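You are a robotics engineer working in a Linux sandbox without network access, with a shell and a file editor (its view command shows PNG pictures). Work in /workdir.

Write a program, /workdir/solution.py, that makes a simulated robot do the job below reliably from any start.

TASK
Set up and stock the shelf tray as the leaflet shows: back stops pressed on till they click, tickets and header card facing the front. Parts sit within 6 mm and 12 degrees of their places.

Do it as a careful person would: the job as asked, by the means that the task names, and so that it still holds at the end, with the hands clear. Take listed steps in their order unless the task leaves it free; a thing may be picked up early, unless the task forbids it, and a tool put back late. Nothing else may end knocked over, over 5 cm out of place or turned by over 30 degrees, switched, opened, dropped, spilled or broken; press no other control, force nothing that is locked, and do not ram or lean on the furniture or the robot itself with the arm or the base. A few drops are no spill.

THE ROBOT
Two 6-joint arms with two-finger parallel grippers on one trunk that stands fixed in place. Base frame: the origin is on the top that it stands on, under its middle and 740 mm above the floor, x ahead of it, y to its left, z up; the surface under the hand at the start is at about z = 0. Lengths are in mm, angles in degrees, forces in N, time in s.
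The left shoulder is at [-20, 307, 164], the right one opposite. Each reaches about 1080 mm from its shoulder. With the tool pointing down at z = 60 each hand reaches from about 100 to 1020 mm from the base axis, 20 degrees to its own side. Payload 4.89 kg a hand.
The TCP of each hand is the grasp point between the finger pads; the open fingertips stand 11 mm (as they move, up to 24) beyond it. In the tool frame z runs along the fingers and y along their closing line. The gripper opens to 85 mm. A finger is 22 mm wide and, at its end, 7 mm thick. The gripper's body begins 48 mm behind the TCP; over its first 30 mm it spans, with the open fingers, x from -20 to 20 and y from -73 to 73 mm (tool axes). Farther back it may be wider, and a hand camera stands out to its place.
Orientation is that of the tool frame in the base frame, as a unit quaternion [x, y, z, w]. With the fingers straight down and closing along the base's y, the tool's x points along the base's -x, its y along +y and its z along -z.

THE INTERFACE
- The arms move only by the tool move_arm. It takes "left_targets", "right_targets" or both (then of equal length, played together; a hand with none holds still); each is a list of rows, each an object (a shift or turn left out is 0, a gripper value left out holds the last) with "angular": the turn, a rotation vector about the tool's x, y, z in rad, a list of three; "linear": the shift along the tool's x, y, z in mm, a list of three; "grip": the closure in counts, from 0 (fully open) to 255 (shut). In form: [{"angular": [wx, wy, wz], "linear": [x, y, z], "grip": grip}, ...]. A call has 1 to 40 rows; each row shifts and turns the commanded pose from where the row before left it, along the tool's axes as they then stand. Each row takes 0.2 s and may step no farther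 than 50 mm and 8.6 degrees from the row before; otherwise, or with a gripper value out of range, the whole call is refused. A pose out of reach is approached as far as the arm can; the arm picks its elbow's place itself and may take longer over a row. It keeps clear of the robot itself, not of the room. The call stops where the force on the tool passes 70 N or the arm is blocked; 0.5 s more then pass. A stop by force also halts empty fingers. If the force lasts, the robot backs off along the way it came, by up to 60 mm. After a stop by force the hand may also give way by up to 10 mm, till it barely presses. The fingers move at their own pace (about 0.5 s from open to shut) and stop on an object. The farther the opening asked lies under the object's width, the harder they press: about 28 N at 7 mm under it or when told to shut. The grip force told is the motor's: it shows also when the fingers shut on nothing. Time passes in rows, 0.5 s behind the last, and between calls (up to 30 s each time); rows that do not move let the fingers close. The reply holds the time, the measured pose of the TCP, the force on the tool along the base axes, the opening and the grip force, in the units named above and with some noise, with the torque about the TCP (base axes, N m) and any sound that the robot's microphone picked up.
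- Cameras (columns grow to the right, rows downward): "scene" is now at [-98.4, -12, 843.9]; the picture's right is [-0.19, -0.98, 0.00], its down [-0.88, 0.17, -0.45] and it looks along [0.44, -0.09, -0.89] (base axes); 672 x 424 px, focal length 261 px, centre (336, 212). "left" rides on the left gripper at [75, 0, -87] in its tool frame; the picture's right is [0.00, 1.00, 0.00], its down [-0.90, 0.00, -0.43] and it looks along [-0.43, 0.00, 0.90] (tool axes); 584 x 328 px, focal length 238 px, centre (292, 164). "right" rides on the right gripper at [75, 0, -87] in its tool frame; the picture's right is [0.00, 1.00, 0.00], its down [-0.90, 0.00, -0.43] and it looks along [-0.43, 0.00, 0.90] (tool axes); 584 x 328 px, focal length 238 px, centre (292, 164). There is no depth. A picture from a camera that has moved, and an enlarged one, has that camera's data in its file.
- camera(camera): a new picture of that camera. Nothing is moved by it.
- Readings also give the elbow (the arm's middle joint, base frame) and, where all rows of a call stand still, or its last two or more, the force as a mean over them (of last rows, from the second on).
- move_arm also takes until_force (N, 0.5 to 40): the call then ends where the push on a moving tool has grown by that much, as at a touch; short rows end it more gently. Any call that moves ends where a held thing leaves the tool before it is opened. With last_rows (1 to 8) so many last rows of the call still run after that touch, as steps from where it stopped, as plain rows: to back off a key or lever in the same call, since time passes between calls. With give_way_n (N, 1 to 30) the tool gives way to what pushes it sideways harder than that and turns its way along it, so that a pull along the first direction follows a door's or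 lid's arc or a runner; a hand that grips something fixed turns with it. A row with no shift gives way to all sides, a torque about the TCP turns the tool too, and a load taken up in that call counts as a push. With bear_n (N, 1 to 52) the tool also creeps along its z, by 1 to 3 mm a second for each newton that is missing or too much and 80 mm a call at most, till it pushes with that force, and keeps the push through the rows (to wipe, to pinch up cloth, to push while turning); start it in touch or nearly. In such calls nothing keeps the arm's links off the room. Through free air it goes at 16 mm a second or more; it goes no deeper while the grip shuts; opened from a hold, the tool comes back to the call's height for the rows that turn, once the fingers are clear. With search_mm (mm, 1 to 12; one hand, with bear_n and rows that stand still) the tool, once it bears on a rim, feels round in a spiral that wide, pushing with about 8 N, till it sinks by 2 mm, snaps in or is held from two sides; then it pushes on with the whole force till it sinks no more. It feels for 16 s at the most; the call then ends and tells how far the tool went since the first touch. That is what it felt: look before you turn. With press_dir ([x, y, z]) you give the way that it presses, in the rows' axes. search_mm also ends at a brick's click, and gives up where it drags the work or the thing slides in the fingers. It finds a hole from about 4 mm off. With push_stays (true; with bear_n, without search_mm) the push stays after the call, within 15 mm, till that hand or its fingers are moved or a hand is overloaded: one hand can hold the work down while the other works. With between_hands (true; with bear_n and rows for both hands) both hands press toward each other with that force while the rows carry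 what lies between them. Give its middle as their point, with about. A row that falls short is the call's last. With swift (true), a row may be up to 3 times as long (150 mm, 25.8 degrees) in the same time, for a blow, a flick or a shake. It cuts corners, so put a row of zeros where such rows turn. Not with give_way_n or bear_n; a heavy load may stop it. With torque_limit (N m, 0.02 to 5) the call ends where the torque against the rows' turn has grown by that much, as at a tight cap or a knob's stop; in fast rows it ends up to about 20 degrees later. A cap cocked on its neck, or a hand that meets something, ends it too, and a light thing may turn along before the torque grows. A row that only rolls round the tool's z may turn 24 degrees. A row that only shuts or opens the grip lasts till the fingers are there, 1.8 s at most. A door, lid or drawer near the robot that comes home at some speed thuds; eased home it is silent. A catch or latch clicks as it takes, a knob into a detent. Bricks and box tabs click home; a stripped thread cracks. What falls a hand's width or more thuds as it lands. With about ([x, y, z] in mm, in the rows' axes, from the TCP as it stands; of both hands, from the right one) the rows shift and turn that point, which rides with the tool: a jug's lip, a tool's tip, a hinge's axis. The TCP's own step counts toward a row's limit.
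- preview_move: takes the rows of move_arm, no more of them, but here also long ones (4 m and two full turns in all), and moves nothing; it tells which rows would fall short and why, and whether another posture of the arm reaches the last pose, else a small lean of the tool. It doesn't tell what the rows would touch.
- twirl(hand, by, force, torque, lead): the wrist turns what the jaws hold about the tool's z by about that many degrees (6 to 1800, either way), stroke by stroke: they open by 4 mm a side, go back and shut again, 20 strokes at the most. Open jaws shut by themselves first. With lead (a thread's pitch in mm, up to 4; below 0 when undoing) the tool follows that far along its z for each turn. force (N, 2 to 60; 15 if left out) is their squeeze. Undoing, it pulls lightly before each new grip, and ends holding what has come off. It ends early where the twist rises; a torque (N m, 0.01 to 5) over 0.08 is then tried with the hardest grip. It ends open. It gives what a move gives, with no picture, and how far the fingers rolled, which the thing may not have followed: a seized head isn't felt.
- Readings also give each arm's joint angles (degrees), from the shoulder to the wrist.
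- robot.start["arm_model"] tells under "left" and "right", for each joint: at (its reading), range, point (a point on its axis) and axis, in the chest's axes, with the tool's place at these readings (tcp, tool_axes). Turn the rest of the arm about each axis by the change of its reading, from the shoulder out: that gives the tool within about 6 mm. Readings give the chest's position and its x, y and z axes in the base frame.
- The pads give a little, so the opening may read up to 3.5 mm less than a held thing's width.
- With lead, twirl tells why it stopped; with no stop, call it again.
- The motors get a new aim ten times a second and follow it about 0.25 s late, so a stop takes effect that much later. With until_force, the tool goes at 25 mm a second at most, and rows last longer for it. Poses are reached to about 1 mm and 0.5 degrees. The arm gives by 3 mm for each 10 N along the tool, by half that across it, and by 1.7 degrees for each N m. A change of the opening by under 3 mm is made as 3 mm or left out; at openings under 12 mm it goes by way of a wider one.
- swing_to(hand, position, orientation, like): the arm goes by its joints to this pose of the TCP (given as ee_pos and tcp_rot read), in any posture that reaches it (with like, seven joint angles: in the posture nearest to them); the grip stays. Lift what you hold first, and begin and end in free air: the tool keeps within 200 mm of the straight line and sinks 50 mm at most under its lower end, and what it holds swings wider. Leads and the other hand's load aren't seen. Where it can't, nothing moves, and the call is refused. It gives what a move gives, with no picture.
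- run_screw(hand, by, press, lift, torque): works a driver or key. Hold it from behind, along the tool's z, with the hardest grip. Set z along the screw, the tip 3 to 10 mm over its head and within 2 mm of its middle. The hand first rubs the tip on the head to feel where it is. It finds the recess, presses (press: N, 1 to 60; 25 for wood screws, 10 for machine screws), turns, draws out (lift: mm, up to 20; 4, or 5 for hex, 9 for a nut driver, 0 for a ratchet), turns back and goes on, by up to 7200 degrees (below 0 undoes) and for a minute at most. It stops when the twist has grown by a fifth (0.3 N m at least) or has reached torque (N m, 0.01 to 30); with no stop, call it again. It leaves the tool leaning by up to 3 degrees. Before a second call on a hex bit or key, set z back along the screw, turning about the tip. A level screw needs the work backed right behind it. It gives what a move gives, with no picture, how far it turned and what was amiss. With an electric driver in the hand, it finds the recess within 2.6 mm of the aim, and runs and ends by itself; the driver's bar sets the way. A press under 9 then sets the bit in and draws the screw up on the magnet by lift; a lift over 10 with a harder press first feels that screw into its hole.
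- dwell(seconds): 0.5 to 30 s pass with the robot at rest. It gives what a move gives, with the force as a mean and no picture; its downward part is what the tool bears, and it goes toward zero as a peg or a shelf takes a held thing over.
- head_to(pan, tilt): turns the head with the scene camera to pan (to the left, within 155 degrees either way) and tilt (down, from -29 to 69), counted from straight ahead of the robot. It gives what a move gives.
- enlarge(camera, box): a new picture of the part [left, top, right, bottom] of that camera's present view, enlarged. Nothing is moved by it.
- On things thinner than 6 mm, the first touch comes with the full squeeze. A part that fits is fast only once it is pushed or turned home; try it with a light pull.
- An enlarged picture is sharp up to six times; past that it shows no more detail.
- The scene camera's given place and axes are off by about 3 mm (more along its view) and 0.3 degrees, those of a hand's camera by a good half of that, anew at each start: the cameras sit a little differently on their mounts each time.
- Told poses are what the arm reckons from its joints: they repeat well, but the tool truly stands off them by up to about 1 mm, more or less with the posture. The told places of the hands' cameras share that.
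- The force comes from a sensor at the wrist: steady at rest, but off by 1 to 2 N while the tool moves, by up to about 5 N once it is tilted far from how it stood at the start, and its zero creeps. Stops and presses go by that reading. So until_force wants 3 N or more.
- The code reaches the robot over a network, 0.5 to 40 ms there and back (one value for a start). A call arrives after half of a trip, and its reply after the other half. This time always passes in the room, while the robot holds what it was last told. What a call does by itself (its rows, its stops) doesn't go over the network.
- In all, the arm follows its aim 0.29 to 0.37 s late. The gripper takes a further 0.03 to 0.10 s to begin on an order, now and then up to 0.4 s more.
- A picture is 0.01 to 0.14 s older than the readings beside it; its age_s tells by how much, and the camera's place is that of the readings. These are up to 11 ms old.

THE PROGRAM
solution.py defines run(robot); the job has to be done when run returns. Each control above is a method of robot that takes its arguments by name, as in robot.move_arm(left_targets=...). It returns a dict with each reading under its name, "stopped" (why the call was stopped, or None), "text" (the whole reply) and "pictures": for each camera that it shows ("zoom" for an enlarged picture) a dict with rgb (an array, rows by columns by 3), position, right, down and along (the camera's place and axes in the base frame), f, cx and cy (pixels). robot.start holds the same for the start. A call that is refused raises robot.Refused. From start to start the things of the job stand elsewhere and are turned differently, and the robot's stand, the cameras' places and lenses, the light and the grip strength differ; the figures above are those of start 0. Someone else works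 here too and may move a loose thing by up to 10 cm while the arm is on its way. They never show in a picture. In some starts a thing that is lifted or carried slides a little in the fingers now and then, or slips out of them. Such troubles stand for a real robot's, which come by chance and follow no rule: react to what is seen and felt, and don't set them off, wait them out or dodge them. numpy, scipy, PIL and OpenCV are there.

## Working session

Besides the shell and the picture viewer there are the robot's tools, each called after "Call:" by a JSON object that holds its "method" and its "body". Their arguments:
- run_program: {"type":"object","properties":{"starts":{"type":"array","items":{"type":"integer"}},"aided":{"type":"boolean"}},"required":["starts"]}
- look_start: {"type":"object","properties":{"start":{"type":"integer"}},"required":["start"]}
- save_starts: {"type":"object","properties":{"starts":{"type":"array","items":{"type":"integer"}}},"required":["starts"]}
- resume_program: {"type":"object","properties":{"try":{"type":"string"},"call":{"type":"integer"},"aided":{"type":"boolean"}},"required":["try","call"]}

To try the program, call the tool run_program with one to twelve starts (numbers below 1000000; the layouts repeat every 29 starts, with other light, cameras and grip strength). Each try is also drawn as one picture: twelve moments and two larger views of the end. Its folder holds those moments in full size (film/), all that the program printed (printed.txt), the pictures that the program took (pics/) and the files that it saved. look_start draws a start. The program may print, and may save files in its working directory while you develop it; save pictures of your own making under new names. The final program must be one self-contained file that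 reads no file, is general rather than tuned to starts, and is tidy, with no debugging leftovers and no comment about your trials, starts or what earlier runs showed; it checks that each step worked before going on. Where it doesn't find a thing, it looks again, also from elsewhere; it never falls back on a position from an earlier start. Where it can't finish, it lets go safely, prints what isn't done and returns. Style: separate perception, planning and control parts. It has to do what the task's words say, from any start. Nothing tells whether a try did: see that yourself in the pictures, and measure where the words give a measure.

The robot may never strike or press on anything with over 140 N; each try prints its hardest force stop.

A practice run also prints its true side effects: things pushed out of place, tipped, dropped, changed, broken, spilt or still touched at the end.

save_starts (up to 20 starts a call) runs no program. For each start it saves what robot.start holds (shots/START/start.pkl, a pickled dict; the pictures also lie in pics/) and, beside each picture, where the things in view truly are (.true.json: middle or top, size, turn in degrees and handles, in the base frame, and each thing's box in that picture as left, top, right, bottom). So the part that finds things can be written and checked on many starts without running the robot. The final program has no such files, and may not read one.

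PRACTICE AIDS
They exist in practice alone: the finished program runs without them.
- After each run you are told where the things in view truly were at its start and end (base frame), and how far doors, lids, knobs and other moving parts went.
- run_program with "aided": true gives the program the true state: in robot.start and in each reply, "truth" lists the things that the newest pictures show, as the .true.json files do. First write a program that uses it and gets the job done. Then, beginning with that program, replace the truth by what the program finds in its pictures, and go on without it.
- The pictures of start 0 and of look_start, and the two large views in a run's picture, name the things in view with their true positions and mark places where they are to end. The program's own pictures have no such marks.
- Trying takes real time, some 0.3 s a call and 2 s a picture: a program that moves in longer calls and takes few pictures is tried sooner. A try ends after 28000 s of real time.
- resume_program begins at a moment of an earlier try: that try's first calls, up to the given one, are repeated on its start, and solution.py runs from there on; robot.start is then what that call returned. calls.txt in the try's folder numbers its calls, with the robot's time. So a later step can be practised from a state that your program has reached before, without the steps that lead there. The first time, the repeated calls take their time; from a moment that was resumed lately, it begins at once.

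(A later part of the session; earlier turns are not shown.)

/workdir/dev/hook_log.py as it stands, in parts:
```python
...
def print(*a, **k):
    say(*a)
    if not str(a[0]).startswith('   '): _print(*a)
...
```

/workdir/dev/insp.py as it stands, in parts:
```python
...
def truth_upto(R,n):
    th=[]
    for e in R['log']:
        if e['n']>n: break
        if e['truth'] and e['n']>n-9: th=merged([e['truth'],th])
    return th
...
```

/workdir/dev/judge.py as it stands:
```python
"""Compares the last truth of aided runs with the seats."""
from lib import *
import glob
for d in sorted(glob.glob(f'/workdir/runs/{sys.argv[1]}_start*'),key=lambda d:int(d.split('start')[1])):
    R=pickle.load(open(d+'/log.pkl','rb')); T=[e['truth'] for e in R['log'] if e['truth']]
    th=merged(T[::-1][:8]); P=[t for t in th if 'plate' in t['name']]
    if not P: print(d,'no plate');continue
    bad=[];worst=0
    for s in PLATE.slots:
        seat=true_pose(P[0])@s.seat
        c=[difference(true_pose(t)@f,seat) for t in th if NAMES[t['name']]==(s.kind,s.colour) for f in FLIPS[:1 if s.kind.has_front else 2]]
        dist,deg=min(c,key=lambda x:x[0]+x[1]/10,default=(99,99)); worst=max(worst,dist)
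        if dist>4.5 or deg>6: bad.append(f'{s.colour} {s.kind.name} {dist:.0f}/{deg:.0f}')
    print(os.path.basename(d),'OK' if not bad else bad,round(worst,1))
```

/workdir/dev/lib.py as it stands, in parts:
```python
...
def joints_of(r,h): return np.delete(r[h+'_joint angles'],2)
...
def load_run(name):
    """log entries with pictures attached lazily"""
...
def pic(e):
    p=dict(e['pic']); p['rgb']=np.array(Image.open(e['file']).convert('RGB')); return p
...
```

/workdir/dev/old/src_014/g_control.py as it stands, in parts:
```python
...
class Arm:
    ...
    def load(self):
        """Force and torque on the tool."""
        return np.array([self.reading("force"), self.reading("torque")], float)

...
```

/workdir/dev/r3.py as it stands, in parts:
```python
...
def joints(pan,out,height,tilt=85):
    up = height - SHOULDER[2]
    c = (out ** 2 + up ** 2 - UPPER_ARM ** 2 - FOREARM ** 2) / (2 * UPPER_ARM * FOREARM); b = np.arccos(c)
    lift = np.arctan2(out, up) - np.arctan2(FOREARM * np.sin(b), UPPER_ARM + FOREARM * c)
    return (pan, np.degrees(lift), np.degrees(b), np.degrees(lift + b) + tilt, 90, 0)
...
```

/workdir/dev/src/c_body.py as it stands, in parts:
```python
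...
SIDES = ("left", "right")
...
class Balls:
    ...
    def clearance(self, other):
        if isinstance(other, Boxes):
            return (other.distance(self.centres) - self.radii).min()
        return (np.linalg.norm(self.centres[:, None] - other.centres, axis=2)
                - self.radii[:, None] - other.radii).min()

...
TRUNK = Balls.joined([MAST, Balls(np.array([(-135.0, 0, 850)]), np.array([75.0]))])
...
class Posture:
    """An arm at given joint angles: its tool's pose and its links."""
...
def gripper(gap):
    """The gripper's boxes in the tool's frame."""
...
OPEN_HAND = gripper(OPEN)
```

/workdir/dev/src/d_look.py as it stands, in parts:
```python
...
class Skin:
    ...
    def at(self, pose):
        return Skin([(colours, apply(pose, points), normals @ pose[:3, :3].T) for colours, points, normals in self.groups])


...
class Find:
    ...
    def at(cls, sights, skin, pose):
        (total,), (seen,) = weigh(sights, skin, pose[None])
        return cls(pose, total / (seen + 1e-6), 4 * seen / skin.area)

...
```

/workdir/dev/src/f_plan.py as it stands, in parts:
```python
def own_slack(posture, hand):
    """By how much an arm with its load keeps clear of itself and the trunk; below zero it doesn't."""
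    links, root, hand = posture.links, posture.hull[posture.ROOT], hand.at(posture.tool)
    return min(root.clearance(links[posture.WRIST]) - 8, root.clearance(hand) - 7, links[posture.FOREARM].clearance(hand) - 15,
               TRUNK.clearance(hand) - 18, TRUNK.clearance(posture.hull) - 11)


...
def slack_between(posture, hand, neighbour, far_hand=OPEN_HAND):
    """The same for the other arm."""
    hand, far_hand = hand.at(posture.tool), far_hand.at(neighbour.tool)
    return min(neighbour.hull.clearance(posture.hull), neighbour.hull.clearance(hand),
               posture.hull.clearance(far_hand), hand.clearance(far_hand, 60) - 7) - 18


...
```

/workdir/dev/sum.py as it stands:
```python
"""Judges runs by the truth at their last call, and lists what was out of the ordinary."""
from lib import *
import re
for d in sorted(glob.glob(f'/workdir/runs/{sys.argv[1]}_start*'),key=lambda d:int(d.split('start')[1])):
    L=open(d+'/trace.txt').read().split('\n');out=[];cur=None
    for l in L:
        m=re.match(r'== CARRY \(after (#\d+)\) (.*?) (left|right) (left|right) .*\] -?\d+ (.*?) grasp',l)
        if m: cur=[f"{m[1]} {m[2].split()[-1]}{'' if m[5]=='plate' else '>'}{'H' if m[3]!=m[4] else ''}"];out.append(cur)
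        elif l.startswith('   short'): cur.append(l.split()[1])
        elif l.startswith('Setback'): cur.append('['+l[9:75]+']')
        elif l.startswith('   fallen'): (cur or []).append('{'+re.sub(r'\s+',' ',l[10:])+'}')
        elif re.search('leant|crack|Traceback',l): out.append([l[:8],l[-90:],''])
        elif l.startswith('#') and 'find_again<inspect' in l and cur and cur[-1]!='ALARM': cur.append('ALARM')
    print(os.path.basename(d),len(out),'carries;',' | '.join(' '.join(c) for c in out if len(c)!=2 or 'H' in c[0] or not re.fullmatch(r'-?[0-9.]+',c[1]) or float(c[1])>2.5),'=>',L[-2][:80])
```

Call:
{"method": "run_program", "body": {"starts": [79,80,81,82,83,84,86,8,10,15], "aided": true}}

```text
start 79: the program ran to its end; ended at 1244 s after 497 calls; force stops 0; side effects: none; picture: runs/032_start79/film.png
truly, at the start (base frame, mm): shelf tray plate middle [328.0, 200.0, 18.0], turned -90.0 degrees; lane divider middle [402.0, 406.0, 36.0], turned 4.0 degrees; lane divider middle [400.0, 440.0, 36.0], turned 4.0 degrees; lane divider middle [397.0, 474.0, 36.0], turned 4.0 degrees; lane divider middle [395.0, 508.0, 36.0], turned 4.0 degrees; front fence middle [481.0, 225.0, 26.0], turned -96.0 degrees; header card middle [448.0, -173.0, 73.0], turned -80.0 degrees; mini liner carton middle [167.0, 112.0, 44.0], turned 157.0 degrees; purple price ticket middle [326.0, -183.0, 24.0], turned -74.0 degrees; cotton swab carton middle [229.0, -303.0, 44.0], turned 16.0 degrees; green price ticket middle [285.0, -39.0, 24.0], turned -74.0 degrees; fabric plaster carton middle [622.0, 19.0, 44.0], turned -16.0 degrees; red price ticket middle [306.0, -111.0, 24.0], turned -74.0 degrees; back stop middle [413.0, 585.0, 36.0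], turned -93.0 degrees; card holder middle [448.0, -173.0, 20.0], turned -80.0 degrees; shelf tray leaflet middle [661.0, 289.0, 133.0], turned -89.0 degrees
truly, at the end (base frame, mm): shelf tray plate middle [328.0, 200.0, 18.0], turned -90.0 degrees; lane divider middle [337.0, 311.0, 40.0], turned 0.0 degrees; lane divider middle [337.0, 237.0, 40.0], turned 0.0 degrees; lane divider middle [337.0, 163.0, 40.0], turned 0.0 degrees; lane divider middle [336.0, 89.0, 40.0], turned 0.0 degrees; front fence middle [266.0, 200.0, 30.0], turned -90.0 degrees; header card middle [411.0, 200.0, 77.0], turned -90.0 degrees; mini liner carton middle [295.0, 274.0, 56.0], turned 91.0 degrees; purple price ticket middle [242.0, 274.0, 28.0], turned -90.0 degrees; cotton swab carton middle [295.0, 199.0, 56.0], turned -90.0 degrees; green price ticket middle [242.0, 199.0, 28.0], turned -90.0 degrees; fabric plaster carton middle [295.0, 126.0, 56.0], turned -90.0 degrees; red price ticket middle [242.0, 126.0, 28.0], turned -90.0 degrees; back stop middle [328.0, 126.0, 48.0], turned -90.0 degrees; back stop middle [328.0, 200.0, 48.0], turned -90.0 degrees; back stop middle [328.0, 274.0, 48.0], turned -90.0 degrees
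The tray is set up and stocked.

start 80: the program ran to its end; ended at 1094 s after 415 calls; force stops 0; side effects: none; picture: runs/032_start80/film.png
truly, at the start (base frame, mm): shelf tray plate middle [328.0, 0.0, 18.0], turned -90.0 degrees; lane divider middle [219.0, 194.0, 36.0], turned 8.0 degrees; lane divider middle [215.0, 228.0, 36.0], turned 8.0 degrees; lane divider middle [210.0, 262.0, 36.0], turned 8.0 degrees; lane divider middle [205.0, 295.0, 36.0], turned 8.0 degrees; front fence middle [472.0, -1.0, 26.0], turned -93.0 degrees; header card middle [452.0, -274.0, 73.0], turned -91.0 degrees; mini liner carton middle [323.0, -210.0, 44.0], turned 52.0 degrees; purple price ticket middle [183.0, -285.0, 24.0], turned -92.0 degrees; cotton swab carton middle [306.0, -459.0, 44.0], turned -46.0 degrees; green price ticket middle [188.0, -135.0, 24.0], turned -92.0 degrees; fabric plaster carton middle [556.0, -229.0, 44.0], turned 152.0 degrees; red price ticket middle [186.0, -210.0, 24.0], turned -92.0 degrees; back stop middle [332.0, 303.0, 36.0], turned -63.0 degrees; back stop middle [388.0, 415.0, 8.0], turned 28.0 degrees; back stop middle [555.0, 369.0, 8.0], turned -117.0 degrees
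truly, at the end (base frame, mm): shelf tray plate middle [328.0, 0.0, 18.0], turned -90.0 degrees; lane divider middle [335.0, 37.0, 40.0], turned 0.0 degrees; lane divider middle [337.0, 111.0, 40.0], turned 0.0 degrees; lane divider middle [336.0, -35.0, 40.0], turned 0.0 degrees; lane divider middle [335.0, -113.0, 40.0], turned 0.0 degrees; front fence middle [266.0, -1.0, 30.0], turned -90.0 degrees; header card middle [411.0, 0.0, 77.0], turned -90.0 degrees; mini liner carton middle [294.0, 74.0, 56.0], turned 90.0 degrees; purple price ticket middle [242.0, 74.0, 28.0], turned -90.0 degrees; cotton swab carton middle [294.0, 1.0, 56.0], turned -90.0 degrees; green price ticket middle [242.0, 0.0, 28.0], turned -90.0 degrees; fabric plaster carton middle [294.0, -76.0, 56.0], turned -90.0 degrees; red price ticket middle [241.0, -74.0, 28.0], turned -90.0 degrees; back stop middle [328.0, 74.0, 48.0], turned -90.0 degrees; back stop middle [328.0, 0.0, 48.0], turned 90.0 degrees; back stop middle [328.0, -74.0, 48.0], turned 90.0 degrees
Setback: the red carton slipped out of the fingers.
The tray is set up and stocked.

start 81: the simulator could not run this start; take another

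start 82: the program ran to its end; ended at 1059 s after 387 calls; force stops 0; side effects: none; picture: runs/032_start82/film.png
truly, at the start (base frame, mm): shelf tray plate middle [274.0, 64.0, 18.0], turned -178.0 degrees; lane divider middle [344.0, 228.0, 36.0], turned 11.0 degrees; lane divider middle [337.0, 261.0, 36.0], turned 11.0 degrees; lane divider middle [330.0, 294.0, 36.0], turned 11.0 degrees; lane divider middle [324.0, 328.0, 36.0], turned 11.0 degrees; front fence middle [478.0, 93.0, 26.0], turned -96.0 degrees; header card middle [380.0, -284.0, 73.0], turned -92.0 degrees; mini liner carton middle [412.0, -102.0, 44.0], turned -61.0 degrees; purple price ticket middle [235.0, -300.0, 24.0], turned -88.0 degrees; cotton swab carton middle [480.0, -392.0, 44.0], turned -7.0 degrees; green price ticket middle [231.0, -151.0, 24.0], turned -88.0 degrees; fabric plaster carton middle [516.0, -234.0, 44.0], turned 79.0 degrees; red price ticket middle [233.0, -226.0, 24.0], turned -88.0 degrees; back stop middle [305.0, 471.0, 36.0], turned -129.0 degrees; back stop middle [490.0, 304.0, 36.0], turned -110.0 degrees; shelf tray leaflet middle [658.0, 126.0, 133.0], turned -83.0 degrees
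truly, at the end (base frame, mm): shelf tray plate middle [274.0, 64.0, 18.0], turned -178.0 degrees; lane divider middle [385.0, 61.0, 40.0], turned 93.0 degrees; lane divider middle [163.0, 52.0, 40.0], turned -88.0 degrees; lane divider middle [237.0, 54.0, 40.0], turned -88.0 degrees; lane divider middle [311.0, 58.0, 40.0], turned -87.0 degrees; front fence middle [272.0, 126.0, 30.0], turned -178.0 degrees; header card middle [278.0, -19.0, 77.0], turned -178.0 degrees; mini liner carton middle [348.0, 100.0, 56.0], turned 2.0 degrees; purple price ticket middle [344.0, 153.0, 28.0], turned -178.0 degrees; cotton swab carton middle [273.0, 97.0, 56.0], turned 3.0 degrees; green price ticket middle [270.0, 150.0, 28.0], turned -177.0 degrees; fabric plaster carton middle [200.0, 94.0, 56.0], turned 2.0 degrees; red price ticket middle [196.0, 146.0, 28.0], turned -178.0 degrees; back stop middle [200.0, 61.0, 48.0], turned -177.0 degrees; back stop middle [348.0, 67.0, 48.0], turned -177.0 degrees; back stop middle [274.0, 64.0, 48.0], turned -177.0 degrees
The tray is set up and stocked.

start 83: the program ran to its end; ended at 1204 s after 412 calls; force stops 0; side effects: none; picture: runs/032_start83/film.png
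truly, at the start (base frame, mm): shelf tray plate middle [258.0, -97.0, 18.0], turned -82.0 degrees; lane divider middle [256.0, 98.0, 36.0], turned -2.0 degrees; lane divider middle [258.0, 132.0, 36.0], turned -2.0 degrees; lane divider middle [259.0, 165.0, 36.0], turned -2.0 degrees; lane divider middle [261.0, 199.0, 36.0], turned -2.0 degrees; front fence middle [477.0, -91.0, 26.0], turned -93.0 degrees; header card middle [610.0, -278.0, 73.0], turned -122.0 degrees; mini liner carton middle [299.0, -609.0, 44.0], turned 122.0 degrees; cotton swab carton middle [420.0, -464.0, 44.0], turned 35.0 degrees; fabric plaster carton middle [348.0, -344.0, 44.0], turned -139.0 degrees; back stop middle [142.0, 234.0, 36.0], turned -96.0 degrees; back stop middle [273.0, 262.0, 36.0], turned -98.0 degrees; back stop middle [462.0, 228.0, 8.0], turned 102.0 degrees; shelf tray leaflet middle [646.0, 68.0, 133.0], turned -83.0 degrees; fence holder middle [477.0, -91.0, 10.0], turned -93.0 degrees; divider holder middle [259.0, 149.0, 10.0], turned -2.0 degrees
truly, at the end (base frame, mm): shelf tray plate middle [258.0, -97.0, 18.0], turned -82.0 degrees; lane divider middle [261.0, -59.0, 40.0], turned 8.0 degrees; lane divider middle [271.0, -132.0, 40.0], turned 8.0 degrees; lane divider middle [282.0, -205.0, 40.0], turned 8.0 degrees; lane divider middle [250.0, 14.0, 40.0], turned 8.0 degrees; front fence middle [196.0, -105.0, 30.0], turned -82.0 degrees; header card middle [340.0, -85.0, 77.0], turned -82.0 degrees; mini liner carton middle [214.0, -29.0, 56.0], turned 98.0 degrees; purple price ticket middle [162.0, -35.0, 28.0], turned -82.0 degrees; cotton swab carton middle [225.0, -102.0, 56.0], turned 98.0 degrees; green price ticket middle [172.0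, -110.0, 28.0], turned -82.0 degrees; fabric plaster carton middle [235.0, -176.0, 56.0], turned -82.0 degrees; red price ticket middle [183.0, -182.0, 28.0], turned -82.0 degrees; back stop middle [258.0, -97.0, 48.0], turned -82.0 degrees; back stop middle [247.0, -24.0, 48.0], turned -82.0 degrees; back stop middle [268.0, -170.0, 48.0], turned 98.0 degrees
Setback: there is no room for the fingers at the red ticket.
Setback: there is no room for the fingers at the red ticket.
The tray is set up and stocked.

start 84: the program ran to its end; ended at 347 s after 110 calls; force stops 0; side effects: none; picture: runs/032_start84/film.png
truly, at the start (base frame, mm): shelf tray plate middle [222.0, 199.0, 18.0], turned 147.0 degrees; lane divider middle [313.0, 399.0, 36.0], turned 0.0 degrees; lane divider middle [313.0, 433.0, 36.0], turned 0.0 degrees; lane divider middle [313.0, 467.0, 36.0], turned 0.0 degrees; lane divider middle [313.0, 501.0, 36.0], turned 0.0 degrees; front fence middle [458.0, 188.0, 26.0], turned -90.0 degrees; header card middle [528.0, -74.0, 73.0], turned -88.0 degrees; mini liner carton middle [192.0, -180.0, 44.0], turned -133.0 degrees; purple price ticket middle [278.0, -203.0, 24.0], turned -94.0 degrees; cotton swab carton middle [431.0, -90.0, 44.0], turned -111.0 degrees; green price ticket middle [289.0, -53.0, 24.0], turned -94.0 degrees; fabric plaster carton middle [104.0, -8.0, 44.0], turned 128.0 degrees; red price ticket middle [284.0, -128.0, 24.0], turned -94.0 degrees; back stop middle [201.0, 613.0, 8.0], turned -152.0 degrees; back stop middle [304.0, 633.0, 36.0], turned -110.0 degrees; back stop middle [466.0, 515.0, 8.0], turned -70.0 degrees
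truly, at the end (base frame, mm): shelf tray plate middle [222.0, 199.0, 18.0], turned 147.0 degrees; lane divider middle [313.0, 399.0, 36.0], turned 0.0 degrees; lane divider middle [313.0, 433.0, 36.0], turned 0.0 degrees; lane divider middle [313.0, 467.0, 36.0], turned 0.0 degrees; lane divider middle [313.0, 501.0, 36.0], turned 0.0 degrees; front fence middle [458.0, 188.0, 26.0], turned -90.0 degrees; header card middle [528.0, -74.0, 73.0], turned -88.0 degrees; mini liner carton middle [192.0, -180.0, 44.0], turned -133.0 degrees; purple price ticket middle [278.0, -203.0, 24.0], turned -94.0 degrees; cotton swab carton middle [431.0, -90.0, 44.0], turned -111.0 degrees; green price ticket middle [289.0, -53.0, 24.0], turned -94.0 degrees; fabric plaster carton middle [104.0, -8.0, 44.0], turned 128.0 degrees; red price ticket middle [284.0, -128.0, 24.0], turned -94.0 degrees; back stop middle [201.0, 613.0, 8.0], turned -152.0 degrees; back stop middle [284.0, 159.0, 48.0], turned 147.0 degrees; back stop middle [222.0, 199.0, 48.0], turned 147.0 degrees
Setback: the right arm didn't get through: it fell short.
Setback: the right arm didn't get through: it fell short.
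Setback: the right arm didn't get through: it fell short.
Setback: the right arm didn't get through: it fell short.
Setback: the right arm didn't get through: it fell short.
Setback: the right arm didn't get through: it fell short.
Setback: the right arm didn't get through: it fell short.
Setback: the right arm didn't get through: it fell short.
Setback: the right arm didn't get through: it fell short.
Setback: the right arm didn't get through: it fell short.
Setback: the right arm didn't get through: it fell short.
Setback: the right arm didn't get through: it fell short.
Setback: the right arm didn't get through: it fell short.
Setback: the right arm didn't get through: it fell short.
Setback: the right arm didn't get through: it fell short.
Setback: the right arm didn't get through: it fell short.
Setback: the right arm didn't get through: it fell short.
Setback: the right arm didn't get through: it fell short.
Not in place: back stop, divider, divider, divider, divider, fence, purple carton, green carton, red carton, purple ticket, green ticket, red ticket, header card

start 86: the program ran to its end; ended at 1089 s after 387 calls; force stops 0; side effects: none; picture: runs/032_start86/film.png
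truly, at the start (base frame, mm): shelf tray plate middle [212.0, 8.0, 18.0], turned -2.0 degrees; lane divider middle [314.0, 158.0, 36.0], turned 12.0 degrees; lane divider middle [308.0, 191.0, 36.0], turned 12.0 degrees; lane divider middle [301.0, 225.0, 36.0], turned 12.0 degrees; lane divider middle [294.0, 258.0, 36.0], turned 12.0 degrees; front fence middle [428.0, -35.0, 26.0], turned -88.0 degrees; header card middle [396.0, -294.0, 73.0], turned -76.0 degrees; mini liner carton middle [224.0, -517.0, 44.0], turned -25.0 degrees; purple price ticket middle [236.0, -328.0, 24.0], turned -110.0 degrees; cotton swab carton middle [139.0, -186.0, 44.0], turned -115.0 degrees; green price ticket middle [287.0, -187.0, 24.0], turned -110.0 degrees; fabric plaster carton middle [551.0, -209.0, 44.0], turned -20.0 degrees; red price ticket middle [262.0, -257.0, 24.0], turned -110.0 degrees; back stop middle [196.0, 426.0, 36.0], turned -104.0 degrees; back stop middle [308.0, 391.0, 36.0], turned -104.0 degrees; back stop middle [414.0, 377.0, 8.0], turned 17.0 degrees
truly, at the end (base frame, mm): shelf tray plate middle [212.0, 8.0, 18.0], turned -2.0 degrees; lane divider middle [175.0, 18.0, 40.0], turned 88.0 degrees; lane divider middle [249.0, 15.0, 40.0], turned 88.0 degrees; lane divider middle [323.0, 11.0, 40.0], turned 88.0 degrees; lane divider middle [101.0, 20.0, 40.0], turned 88.0 degrees; front fence middle [209.0, -55.0, 30.0], turned -2.0 degrees; header card middle [215.0, 91.0, 77.0], turned -2.0 degrees; mini liner carton middle [136.0, -23.0, 56.0], turned -2.0 degrees; purple price ticket middle [134.0, -75.0, 28.0], turned -2.0 degrees; cotton swab carton middle [211.0, -28.0, 56.0], turned 178.0 degrees; green price ticket middle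 [209.0, -78.0, 28.0], turned -3.0 degrees; fabric plaster carton middle [284.0, -28.0, 56.0], turned -2.0 degrees; red price ticket middle [283.0, -81.0, 28.0], turned -2.0 degrees; back stop middle [286.0, 5.0, 48.0], turned 178.0 degrees; back stop middle [138.0, 11.0, 48.0], turned 178.0 degrees; back stop middle [212.0, 8.0, 48.0], turned 178.0 degrees
The tray is set up and stocked.

start 8: the program ran to its end; ended at 1243 s after 481 calls; force stops 0; side effects: none; picture: runs/032_start8/film.png
truly, at the start (base frame, mm): shelf tray plate middle [267.0, 193.0, 18.0], turned -30.0 degrees; lane divider middle [418.0, 403.0, 36.0], turned 2.0 degrees; lane divider middle [416.0, 437.0, 36.0], turned 2.0 degrees; lane divider middle [415.0, 471.0, 36.0], turned 2.0 degrees; lane divider middle [413.0, 505.0, 36.0], turned 2.0 degrees; front fence middle [477.0, 164.0, 26.0], turned -86.0 degrees; header card middle [477.0, -136.0, 73.0], turned -80.0 degrees; mini liner carton middle [56.0, 104.0, 44.0], turned 90.0 degrees; purple price ticket middle [276.0, -171.0, 24.0], turned -76.0 degrees; cotton swab carton middle [102.0, -140.0, 44.0], turned 100.0 degrees; green price ticket middle [241.0, -25.0, 24.0], turned -76.0 degrees; fabric plaster carton middle [364.0, -28.0, 44.0], turned 17.0 degrees; red price ticket middle [259.0, -98.0, 24.0], turned -76.0 degrees; back stop middle [192.0, 551.0, 8.0], turned 29.0 degrees; back stop middle [306.0, 569.0, 36.0], turned -55.0 degrees; back stop middle [399.0, 601.0, 36.0], turned -64.0 degrees
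truly, at the end (base frame, mm): shelf tray plate middle [267.0, 193.0, 18.0], turned -30.0 degrees; lane divider middle [175.0, 256.0, 40.0], turned 60.0 degrees; lane divider middle [238.0, 218.0, 40.0], turned 60.0 degrees; lane divider middle [303.0, 181.0, 40.0], turned 60.0 degrees; lane divider middle [367.0, 144.0, 40.0], turned 60.0 degrees; front fence middle [236.0, 139.0, 30.0], turned -30.0 degrees; header card middle [308.0, 265.0, 77.0], turned -30.0 degrees; mini liner carton middle [186.0, 199.0, 56.0], turned 150.0 degrees; purple price ticket middle [160.0, 156.0, 28.0], turned -30.0 degrees; cotton swab carton middle [251.0, 164.0, 56.0], turned 150.0 degrees; green price ticket middle [224.0, 119.0, 28.0], turned -30.0 degrees; fabric plaster carton middle [314.0, 127.0, 56.0], turned -31.0 degrees; red price ticket middle [288.0, 82.0, 28.0], turned -30.0 degrees; back stop middle [331.0, 156.0, 48.0], turned 150.0 degrees; back stop middle [203.0, 230.0, 48.0], turned -30.0 degrees; back stop middle [267.0, 193.0, 48.0], turned -30.0 degrees
The tray is set up and stocked.

start 10: the program ran to its end; ended at 610 s after 219 calls; force stops 0; side effects: none; picture: runs/032_start10/film.png
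truly, at the start (base frame, mm): shelf tray plate middle [240.0, 16.0, 18.0], turned -3.0 degrees; lane divider middle [178.0, 183.0, 36.0], turned 21.0 degrees; lane divider middle [166.0, 215.0, 36.0], turned 21.0 degrees; lane divider middle [154.0, 247.0, 36.0], turned 21.0 degrees; lane divider middle [141.0, 278.0, 36.0], turned 21.0 degrees; front fence middle [434.0, -10.0, 26.0], turned -88.0 degrees; header card middle [435.0, -275.0, 73.0], turned -79.0 degrees; mini liner carton middle [28.0, -113.0, 44.0], turned -98.0 degrees; cotton swab carton middle [-3.0, -235.0, 44.0], turned -178.0 degrees; green price ticket middle [240.0, -193.0, 24.0], turned -102.0 degrees; fabric plaster carton middle [318.0, -264.0, 44.0], turned 23.0 degrees; red price ticket middle [224.0, -266.0, 24.0], turned -102.0 degrees; back stop middle [219.0, 386.0, 8.0], turned -179.0 degrees; back stop middle [391.0, 271.0, 8.0], turned 175.0 degrees; back stop middle [417.0, 365.0, 8.0], turned 169.0 degrees; ticket card box middle [673.0, -600.0, 38.0], turned -86.0 degrees
truly, at the end (base frame, mm): shelf tray plate middle [240.0, 16.0, 18.0], turned -3.0 degrees; lane divider middle [203.0, 26.0, 40.0], turned -93.0 degrees; lane divider middle [130.0, 30.0, 40.0], turned -93.0 degrees; lane divider middle [277.0, 22.0, 40.0], turned -93.0 degrees; lane divider middle [109.0, 291.0, 19.0], turned 74.0 degrees; front fence middle [434.0, -10.0, 26.0], turned -88.0 degrees; header card middle [435.0, -275.0, 73.0], turned -79.0 degrees; mini liner carton middle [28.0, -113.0, 44.0], turned -98.0 degrees; purple price ticket middle [208.0, -340.0, 24.0], turned -102.0 degrees; cotton swab carton middle [-3.0, -235.0, 44.0], turned -178.0 degrees; green price ticket middle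 [240.0, -193.0, 24.0], turned -102.0 degrees; fabric plaster carton middle [318.0, -264.0, 44.0], turned 23.0 degrees; red price ticket middle [224.0, -266.0, 24.0], turned -102.0 degrees; back stop middle [240.0, 16.0, 48.0], turned -3.0 degrees; back stop middle [166.0, 20.0, 48.0], turned 177.0 degrees; back stop middle [314.0, 12.0, 48.0], turned 177.0 degrees
Setback: the divider slipped out of the fingers.
Not in place: divider, fence, purple carton, green carton, red carton, purple ticket, green ticket, red ticket, header card

start 15: the program ran to its end; ended at 1074 s after 383 calls; force stops 0; side effects: none; picture: runs/032_start15/film.png
truly, at the start (base frame, mm): shelf tray plate middle [275.0, -67.0, 18.0], turned 8.0 degrees; lane divider middle [226.0, 112.0, 36.0], turned 7.0 degrees; lane divider middle [222.0, 146.0, 36.0], turned 7.0 degrees; lane divider middle [217.0, 179.0, 36.0], turned 7.0 degrees; lane divider middle [213.0, 213.0, 36.0], turned 7.0 degrees; front fence middle [474.0, -28.0, 26.0], turned -84.0 degrees; header card middle [469.0, -381.0, 73.0], turned -81.0 degrees; mini liner carton middle [60.0, -216.0, 44.0], turned 163.0 degrees; cotton swab carton middle [618.0, -342.0, 44.0], turned -171.0 degrees; green price ticket middle [256.0, -286.0, 24.0], turned -92.0 degrees; fabric plaster carton middle [375.0, -342.0, 44.0], turned -91.0 degrees; back stop middle [347.0, 187.0, 36.0], turned -113.0 degrees; back stop middle [216.0, 293.0, 36.0], turned -76.0 degrees; back stop middle [342.0, 319.0, 8.0], turned 63.0 degrees; shelf tray leaflet middle [674.0, -33.0, 133.0], turned -94.0 degrees; fence holder middle [474.0, -28.0, 10.0], turned -84.0 degrees
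truly, at the end (base frame, mm): shelf tray plate middle [275.0, -67.0, 18.0], turned 8.0 degrees; lane divider middle [384.0, -43.0, 40.0], turned -82.0 degrees; lane divider middle [311.0, -54.0, 40.0], turned -82.0 degrees; lane divider middle [238.0, -65.0, 40.0], turned -82.0 degrees; lane divider middle [164.0, -75.0, 40.0], turned -82.0 degrees; front fence middle [284.0, -129.0, 30.0], turned 8.0 degrees; header card middle [264.0, 16.0, 77.0], turned 8.0 degrees; mini liner carton middle [206.0, -110.0, 56.0], turned -172.0 degrees; purple price ticket middle [213.0, -162.0, 28.0], turned 8.0 degrees; cotton swab carton middle [280.0, -101.0, 56.0], turned -172.0 degrees; green price ticket middle [287.0, -152.0, 28.0], turned 8.0 degrees; fabric plaster carton middle [352.0, -89.0, 56.0], turned -172.0 degrees; red price ticket middle [361.0, -142.0, 28.0], turned 8.0 degrees; back stop middle [202.0, -77.0, 48.0], turned -172.0 degrees; back stop middle [275.0, -67.0, 48.0], turned 8.0 degrees; back stop middle [348.0, -57.0, 48.0], turned 8.0 degrees
Setback: the purple ticket slipped out of the fingers.
The tray is set up and stocked.
```

```bash
cd /workdir/dev; python3 judge.py 032; python3 sum.py 032 | cut -c1-800; python3 errs.py 032 | cut -c1-150
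```

```text
032_start8 OK 2.5
032_start10 ['grey divider 75/0', 'grey fence 201/85', 'purple carton 169/85', 'green carton 325/5', 'red carton 244/26', 'purple ticket 278/99', 'green ticket 124/99', 'red ticket 211/99', 'teal header card 421/76'] 420.6
032_start15 OK 1.6
032_start79 OK 1.1
032_start80 ['grey divider 2/6', 'grey divider 2/6'] 2.4
032_start82 OK 1.7
032_start83 OK 1.6
032_start84 ['orange back stop 74/0', 'grey divider 268/57', 'grey divider 236/57', 'grey divider 226/57', 'grey divider 239/57', 'grey fence 212/57', 'purple carton 383/80', 'green carton 370/78', 'red carton 285/19', 'purple ticket 437/119', 'green ticket 324/119', 'red ticket 446/119', 'teal header card 406/125'] 446.0
032_start86 OK 3.0
032_start8 17 carries; #54 stop 5.4 4.1 1.4 | #89 stop> 5.7 | #120 divider 10.3 -0.6 9.5 -0.5 | #143 divider 18.8 18.6 0.1 | #177 divider 5.8 2.5 10.0 -0.2 | #246 carton 11.2 11.4 0.3 | #356 card 23.4 -8.7 23.4 23.3 23.3 23.3 23.4 23.4 23.3 23.3 23.3 -8.5 23.4 23.3 20.3 23.3 23.3 23.5 20.8 -0.5 | #430 card 24.8 -9.5 24.6 24.6 24.7 0.6 => The tray is set up and stocked.
032_start10 10 carries; #71 stop>H -3.6 | #134 divider 11.4 -0.3 11.7 11.4 9.8 11.6 -0.4 | #196 divider [the divider slipped out of the fingers.] {divider 3 [105.4 289.4 14.4] up [ 0.94 -0.32 0.14] head 70 None sup 0.29} => Not in place: divider, fence, purple carton, green carton, red carton, purple ti
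032_start15 18 carries; #188 carton 7.1 | #258 ticket 3.2 | #288 ticket [the purple ticket slipped out of the fingers.] {purple ticket 3 [ 175. -245. 15.6] up [-0.01 -0. 1. ] head -25 None sup 0.62} | #313 ticketH 1.3 => The tray is set up and stocked.
032_start79 18 carries; #93 stop 4.3 3.1 1.3 | #178 fence 8.6 0.1 8.4 9.2 9.4 11.9 -0.1 | #290 ticket 5.9 0.1 5.6 -0.1 | #338 card 24.3 -8.6 24.4 24.2 24.0 24.1 24.1 24.1 24.1 24.0 24.2 -8.9 24.1 24.4 24.2 23.9 24.0 24.2 0.1 | #409 card 24.0 -0.0 23.9 23.9 23.3 23.9 -0.1 | #445 card 24.2 -8.8 24.1 24.1 24.1 0.1 => The tray is set up and stocked.
032_start80 18 carries; #122 divider 32.4 20.5 12.0 11.8 11.8 -0.1 | #203 fence 5.4 -0.4 -0.4 | #257 carton [the red carton slipped out of the fingers.] {red carton 3 [363.9 -66.5 78.2] up [-0.01 0.78 0.63] head -90 None sup 0.49} | #373 card 7.3 7.4 0.1 => The tray is set up and stocked.
032_start82 16 carries; #176 fence 4.8 -0.4 4.5 -1.0 5.2 -1.4 -1.3 | #230 carton 12.3 12.2 12.3 0.1 | #336 card 22.1 0.3 21.1 11.0 -2.0 -1.8 => The tray is set up and stocked.
032_start83 19 carries; #81 stopH 1.7 | #173 fence 4.3 -0.4 3.9 -0.5 -0.2 | #221 carton 6.8 | #293 ticket [there is no room for the fingers at the red ticket.] | #331 ticket [there is no room for the fingers at the red ticket.] => The tray is set up and stocked.
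032_start84 20 carries; #69 stopH 2.3 | #92 stop> [the right arm didn't get through: it fell short.] | #93 stop> [the right arm didn't get through: it fell short.] | #94 stop> [the right arm didn't get through: it fell short.] | #95 stop> [the right arm didn't get through: it fell short.] | #96 stop> [the right arm didn't get through: it fell short.] | #97 stop> [the right arm didn't get through: it fell short.] | #98 stop> [the right arm didn't get through: it fell short.] | #99 stop> [the right arm didn't get through: it fell short.] | #100 stop> [the right arm didn't get through: it fell short.] | #101 stop> [the right arm didn't get through: it fell short.] | #102 stop> [the right arm didn't get through: it fell short.] | #103 stop> [the right arm didn't get through: it fell short.] | 
032_start86 18 carries; #187 fence 3.6 -0.5 3.7 -1.0 -1.0 => The tray is set up and stocked.
back stop 26 hold mean [ 0.1 -0.  -0.4] sd [0.8 0.4 1. ] | aim mean [ 0.  -0.2] sd [0.8 0.7] | total sd [0.7 0.6]
     032_start79 102 left [ 0.2  0.  -3.2] [ 0.8 -0.4] 0
     032_start8 64 left [ 1.6  0.3 -3.5] [-1.7 -0.8] 1
divider 31 hold mean [-0.1 -0.1 -1.3] sd [0.6 0.5 4.8] | aim mean [0.4 0.1] sd [0.9 0.8] | total sd [1.1 0.7]
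     032_start8 154 left [ -0.1  -0.9 -18.4] [1.  1.3] 1
     032_start8 174 left [ 1.7 -0.3 -0.1] [0.9 1.5] 0
     032_start8 188 left [ 1.1 -1.5 -3.8] [1.3 1.1] 4
     032_start80 133 left [  0.    0.5 -19.8] [0.4 1.4] 1
fence 7 hold mean [ 0.4 -0.  -0.1] sd [0.6 0.3 0.3] | aim mean [-0.4 -0.1] sd [1.1 0.6] | total sd [1.3 0.5]
carton 21 hold mean [ 0.5  0.  -0.8] sd [0.5 0.5 1.9] | aim mean [-0.4 -0.3] sd [1.1 0.9] | total sd [1.  0.8]
     032_start15 197 left [ 1.  -0.1 -6.6] [-0.3 -0.1] 1
     032_start8 255 left [0.7 0.8 0. ] [-3.4 -2.1] 0
     032_start83 230 right [ 0.  -0.4 -6.2] [0.2 1.8] 0
ticket 21 hold mean [-0.   0.2 -0.3] sd [0.4 0.5 0.8] | aim mean [ 0.4 -0.4] sd [0.7 0.9] | total sd [0.8 0.7]
     032_start15 267 right [-1.2 -0.  -3.1] [ 1.3 -0.2] 0
     032_start79 299 left [ 0.3 -0.7  0.1] [ 2.7 -0.7] 0
header card 10 hold mean [-0.2  0.  -0.8] sd [0.5 0.5 2.2] | aim mean [-0.7  1.9] sd [1.  2.6] | total sd [1.  2.6]
     032_start79 350 left [ 0.7 -0.1  0.1] [0.4 4. ] 0
     032_start79 421 right [-0.2 -0.   0.4] [-0.7  8.1] 0
     032_start79 457 right [-0.6  0.1 -0.4] [0.6 2.9] 0
     032_start8 368 left [0.5 0.4 0.3] [-2.1  2.9] 0
     032_start80 384 right [-1.   0.2 -7.3] [ 0.  -0.2] 0
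     032_start82 347 right [-0.5 -1.   0.1] [-2.7  1.1] 0
```

```bash
cd /workdir/dev; grep -A3 "after #92)\|after #93)\|after #100)" ../runs/032_start84/trace.txt | cut -c1-420; python3 - <<'E'
import sys; sys.path.insert(0,'/workdir/dev')
from lib import *
R=pickle.load(open('/workdir/runs/032_start84/log.pkl','rb'))
for e in R['log']:
    if 88<=e['n']<=96 or e['n']==110:
        st=e['state']; P={h:Posture(h,joints_of(st,h)) for h in SIDES}
        print(e['n'],e['side'],e['tag'][:30],P['left'].joints.round(),P['right'].joints.round(),'own',round(own_slack(P['right'],gripper(round(st['right_finger_gap'])))),'betw',round(slack_between(P['right'],OPEN_HAND,P['left'])))
E
```

```text
== CARRY (after #92) back stop left left cost 13.1 from [199. 613.   8.] to [300. 720.  36.] -120 None grasp [ 0. 19.  6.] [ 0.   -0.78 -0.63] 43.6
#93 t288 r travel<pick<carry_out [173.5, 174.1, 426.9] F[0.1, -0.4, 0.0] T[0.07, 0.0, 0.01] g14.0/0.1  
Setback: the right arm didn't get through: it fell short.
== CARRY (after #93) back stop left left cost 13.1 from [199. 613.   8.] to [300. 720.  36.] -120 None grasp [ 0. 19.  6.] [ 0.   -0.78 -0.63] 43.6
#94 t291 r travel<pick<carry_out [173.6, 174.1, 426.8] F[0.1, -0.2, 0.3] T[0.05, 0.0, 0.0] g14.0/0.0  
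Setback: the right arm didn't get through: it fell short.
== CARRY (after #94) back stop left left cost 13.1 from [199. 613.   8.] to [300. 720.  36.] -120 None grasp [ 0. 19.  6.] [ 0.   -0.78 -0.63] 43.6
--
== CARRY (after #100) back stop left left cost 13.1 from [199. 613.   8.] to [300. 720.  36.] -120 None grasp [ 0. 19.  6.] [ 0.   -0.78 -0.63] 43.6
#101 t315 r travel<pick<carry_out [173.6, 174.1, 426.8] F[0.2, -0.4, -0.3] T[0.09, 0.02, 0.01] g14.0/0.1  
Setback: the right arm didn't get through: it fell short.
== CARRY (after #101) back stop left left cost 13.1 from [199. 613.   8.] to [300. 720.  36.] -120 None grasp [ 0. 19.  6.] [ 0.   -0.78 -0.63] 43.6
88 right feel<touch<touch<lower<put<car [ 0.  0. 30. 30. 90.  0.] [ 63.  28.  96. 124.  90. -84.] own 117 betw 19
89 right feel<press<put<carry_out [ 0.  0. 30. 30. 90.  0.] [ 63.  28.  96. 124.  90. -84.] own 116 betw 17
90 right press<put<carry_out [ 0.  0. 30. 30. 90.  0.] [ 63.  28.  96. 124.  90. -84.] own 116 betw 18
91 right set_gap<let_go<put<carry_out [ 0.  0. 30. 30. 90.  0.] [ 63.  28.  96. 124.  90. -84.] own 116 betw 17
92 right move_by<put<carry_out [ 0.  0. 30. 30. 90.  0.] [ 63.  23.  91. 115.  90. -84.] own 133 betw 18
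93 right travel<pick<carry_out [ 0.  0. 30. 30. 90.  0.] [ 66.  15.  61.  76.  90. -68.] own 125 betw 3
94 right travel<pick<carry_out [ 0.  0. 30. 30. 90.  0.] [ 66.  15.  61.  76.  90. -68.] own 125 betw 4
95 right travel<pick<carry_out [ 0.  0. 30. 30. 90.  0.] [ 66.  15.  61.  76.  90. -68.] own 125 betw 4
96 right travel<pick<carry_out [ 0.  0. 30. 30. 90.  0.] [ 66.  15.  61.  76.  90. -68.] own 125 betw 4
110 right travel<pick<carry_out [ 0.  0. 30. 30. 90.  0.] [ 66.  15.  61.  76.  90. -68.] own 125 betw 4
```

```bash
cd /workdir/dev; python3 - <<'E'
import sys; sys.path.insert(0,'/workdir/dev')
from lib import *
R=pickle.load(open('/workdir/runs/032_start84/log.pkl','rb'))
e=[e for e in R['log'] if e['n']==93][0]; st=e['state']; L,Rr=[Posture(h,joints_of(st,h)) for h in SIDES]
D=np.linalg.norm(Rr.hull.centres[:,None]-L.hull.centres,axis=2)-Rr.hull.radii[:,None]-L.hull.radii
for k in np.argsort(D.ravel())[:5]:
    i,j=np.unravel_index(k,D.shape); print(i,j,round(D[i,j]),Rr.hull.centres[i].round(),L.hull.centres[j].round(),Rr.hull.radii[i],L.hull.radii[j])
h=gripper(14).at(Rr.tool); print('hand',L.hull.clearance(h), 'trunk',TRUNK.clearance(Rr.hull),TRUNK.clearance(h))
E
sed -n 93,95p ../runs/032_start84/calls.txt | cut -c1-200; grep -o "leant[^']*\|out of reach[^']*" ../runs/032_start84/trace.txt | head -3
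```

```text
49 22 21 [179. 182. 668.] [ 62. 286. 599.] 68.0 81.5
48 22 32 [167. 154. 668.] [ 62. 286. 599.] 68.0 81.5
54 22 36 [175. 173. 588.] [ 62. 286. 599.] 42.0 81.5
53 22 36 [175. 173. 613.] [ 62. 286. 599.] 42.0 81.5
54 21 38 [175. 173. 588.] [ 62. 286. 562.] 42.0 81.5
hand 22.68939935292596 trunk 182.17338578924853 230.40185091743302
93 287.9 s move_arm
94 290.7 s move_arm
95 294.1 s move_arm
```

```bash
cd /workdir/dev; sed -n '/after #196/,$p' ../runs/032_start10/trace.txt | grep -v "travel<look" | sed -E 's/ F\[.*\] T\[[^]]*\]//' | cut -c1-150 | head -30; cat > /tmp/a.py <<'E'
import sys; sys.path.insert(0,'/workdir/dev')
from insp import *
R=load_run('032_start10')
P=[e for e in R['pics'] if e['n']>203]; print([(e['n'],e['side']) for e in P])
th=truth_upto(R,219); print([t for t in th if 'lane div' in t['name']][-1])
ims=[cv2.resize(pic(e)['rgb'],(438,246)) for e in P[:8]]
ims+=[ims[0]*0]*(8-len(ims))
cv2.imwrite('/tmp/t.png',np.vstack([np.hstack(ims[i:i+2]) for i in (0,2,4,6)])[...,::-1])
E
python3 /tmp/a.py
```

```text
== CARRY (after #196) divider left left cost 9.7 from [139. 279.  35.] to [350.4  18.6  39.5] -93 plate grasp [-28.   0.  24.] [ 0.87  0.   -0.5 ] 4.0
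#199 t568 l travel<pick<carry_out [113.6, 269.2, 170.4] g85.3/0.0  
#200 t570 l travel<pick<carry_out [113.6, 269.7, 150.7] g16.8/0.0  
   fit measure<measure_round<size_up<pick<carry_out divider holder [158. 233.   0.] 22.42 moved [0.2 0.9] 0.6 sup 0.42 181 [0.68 0.43 0.51]
   fit size_up<pick<carry_out divider [139.4 280.3  35.5] 22.58 moved [ 0.9 -0.2] 0.2 sup 0.91 87 [0.52 0.13 0.23]
   fit measure<size_up<pick<carry_out divider [139.2 281.   35.5] 22.58 moved [0.9 0.5] 0.2 sup 0.39 205 [0.16 0.14 0.25]
   presence size_up<pick<carry_out divider 0.82/0.01
#203 t574 l feel<grip<pick<carry_out [114.3, 270.5, 60.2] g16.8/0.1  
#204 t576 l set_gap<take_hold<grip<pick<carry_out [114.3, 270.6, 60.1] g4.0/39.2  
#205 t578 l move_by<pick<carry_out [114.0, 270.8, 89.6] g4.0/39.6  
#206 t580 l travel<put<carry_out [124.1, 245.2, 277.2] g0.0/35.4 stopped in row 7 (left hand): the held thing left the tool; the commanded pose is now
Setback: the divider slipped out of the fingers.
   search divider [103. 295.   2.] 71 0.88/1.97
   fallen divider 3 [105.4 289.4  14.4] up [ 0.94 -0.32  0.14] head 70 None sup 0.29
   search divider [103. 295.   2.] 71 0.88/1.97
   calibrated 0 None
Not in place: divider, fence, purple carton, green carton, red carton, purple ticket, green ticket, red ticket, header card
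[(208, 'left'), (210, 'left'), (212, 'left'), (213, 'scene'), (215, 'left'), (217, 'left'), (219, 'left')]
{'name': 'lane divider', 'centre': [109.0, 291.0, 19.0], 'size': [120.0, 4.0, 55.0], 'yaw': 74.0, 'tilt': 81, 'foot_top_z': [0.0, 37.0]}
```

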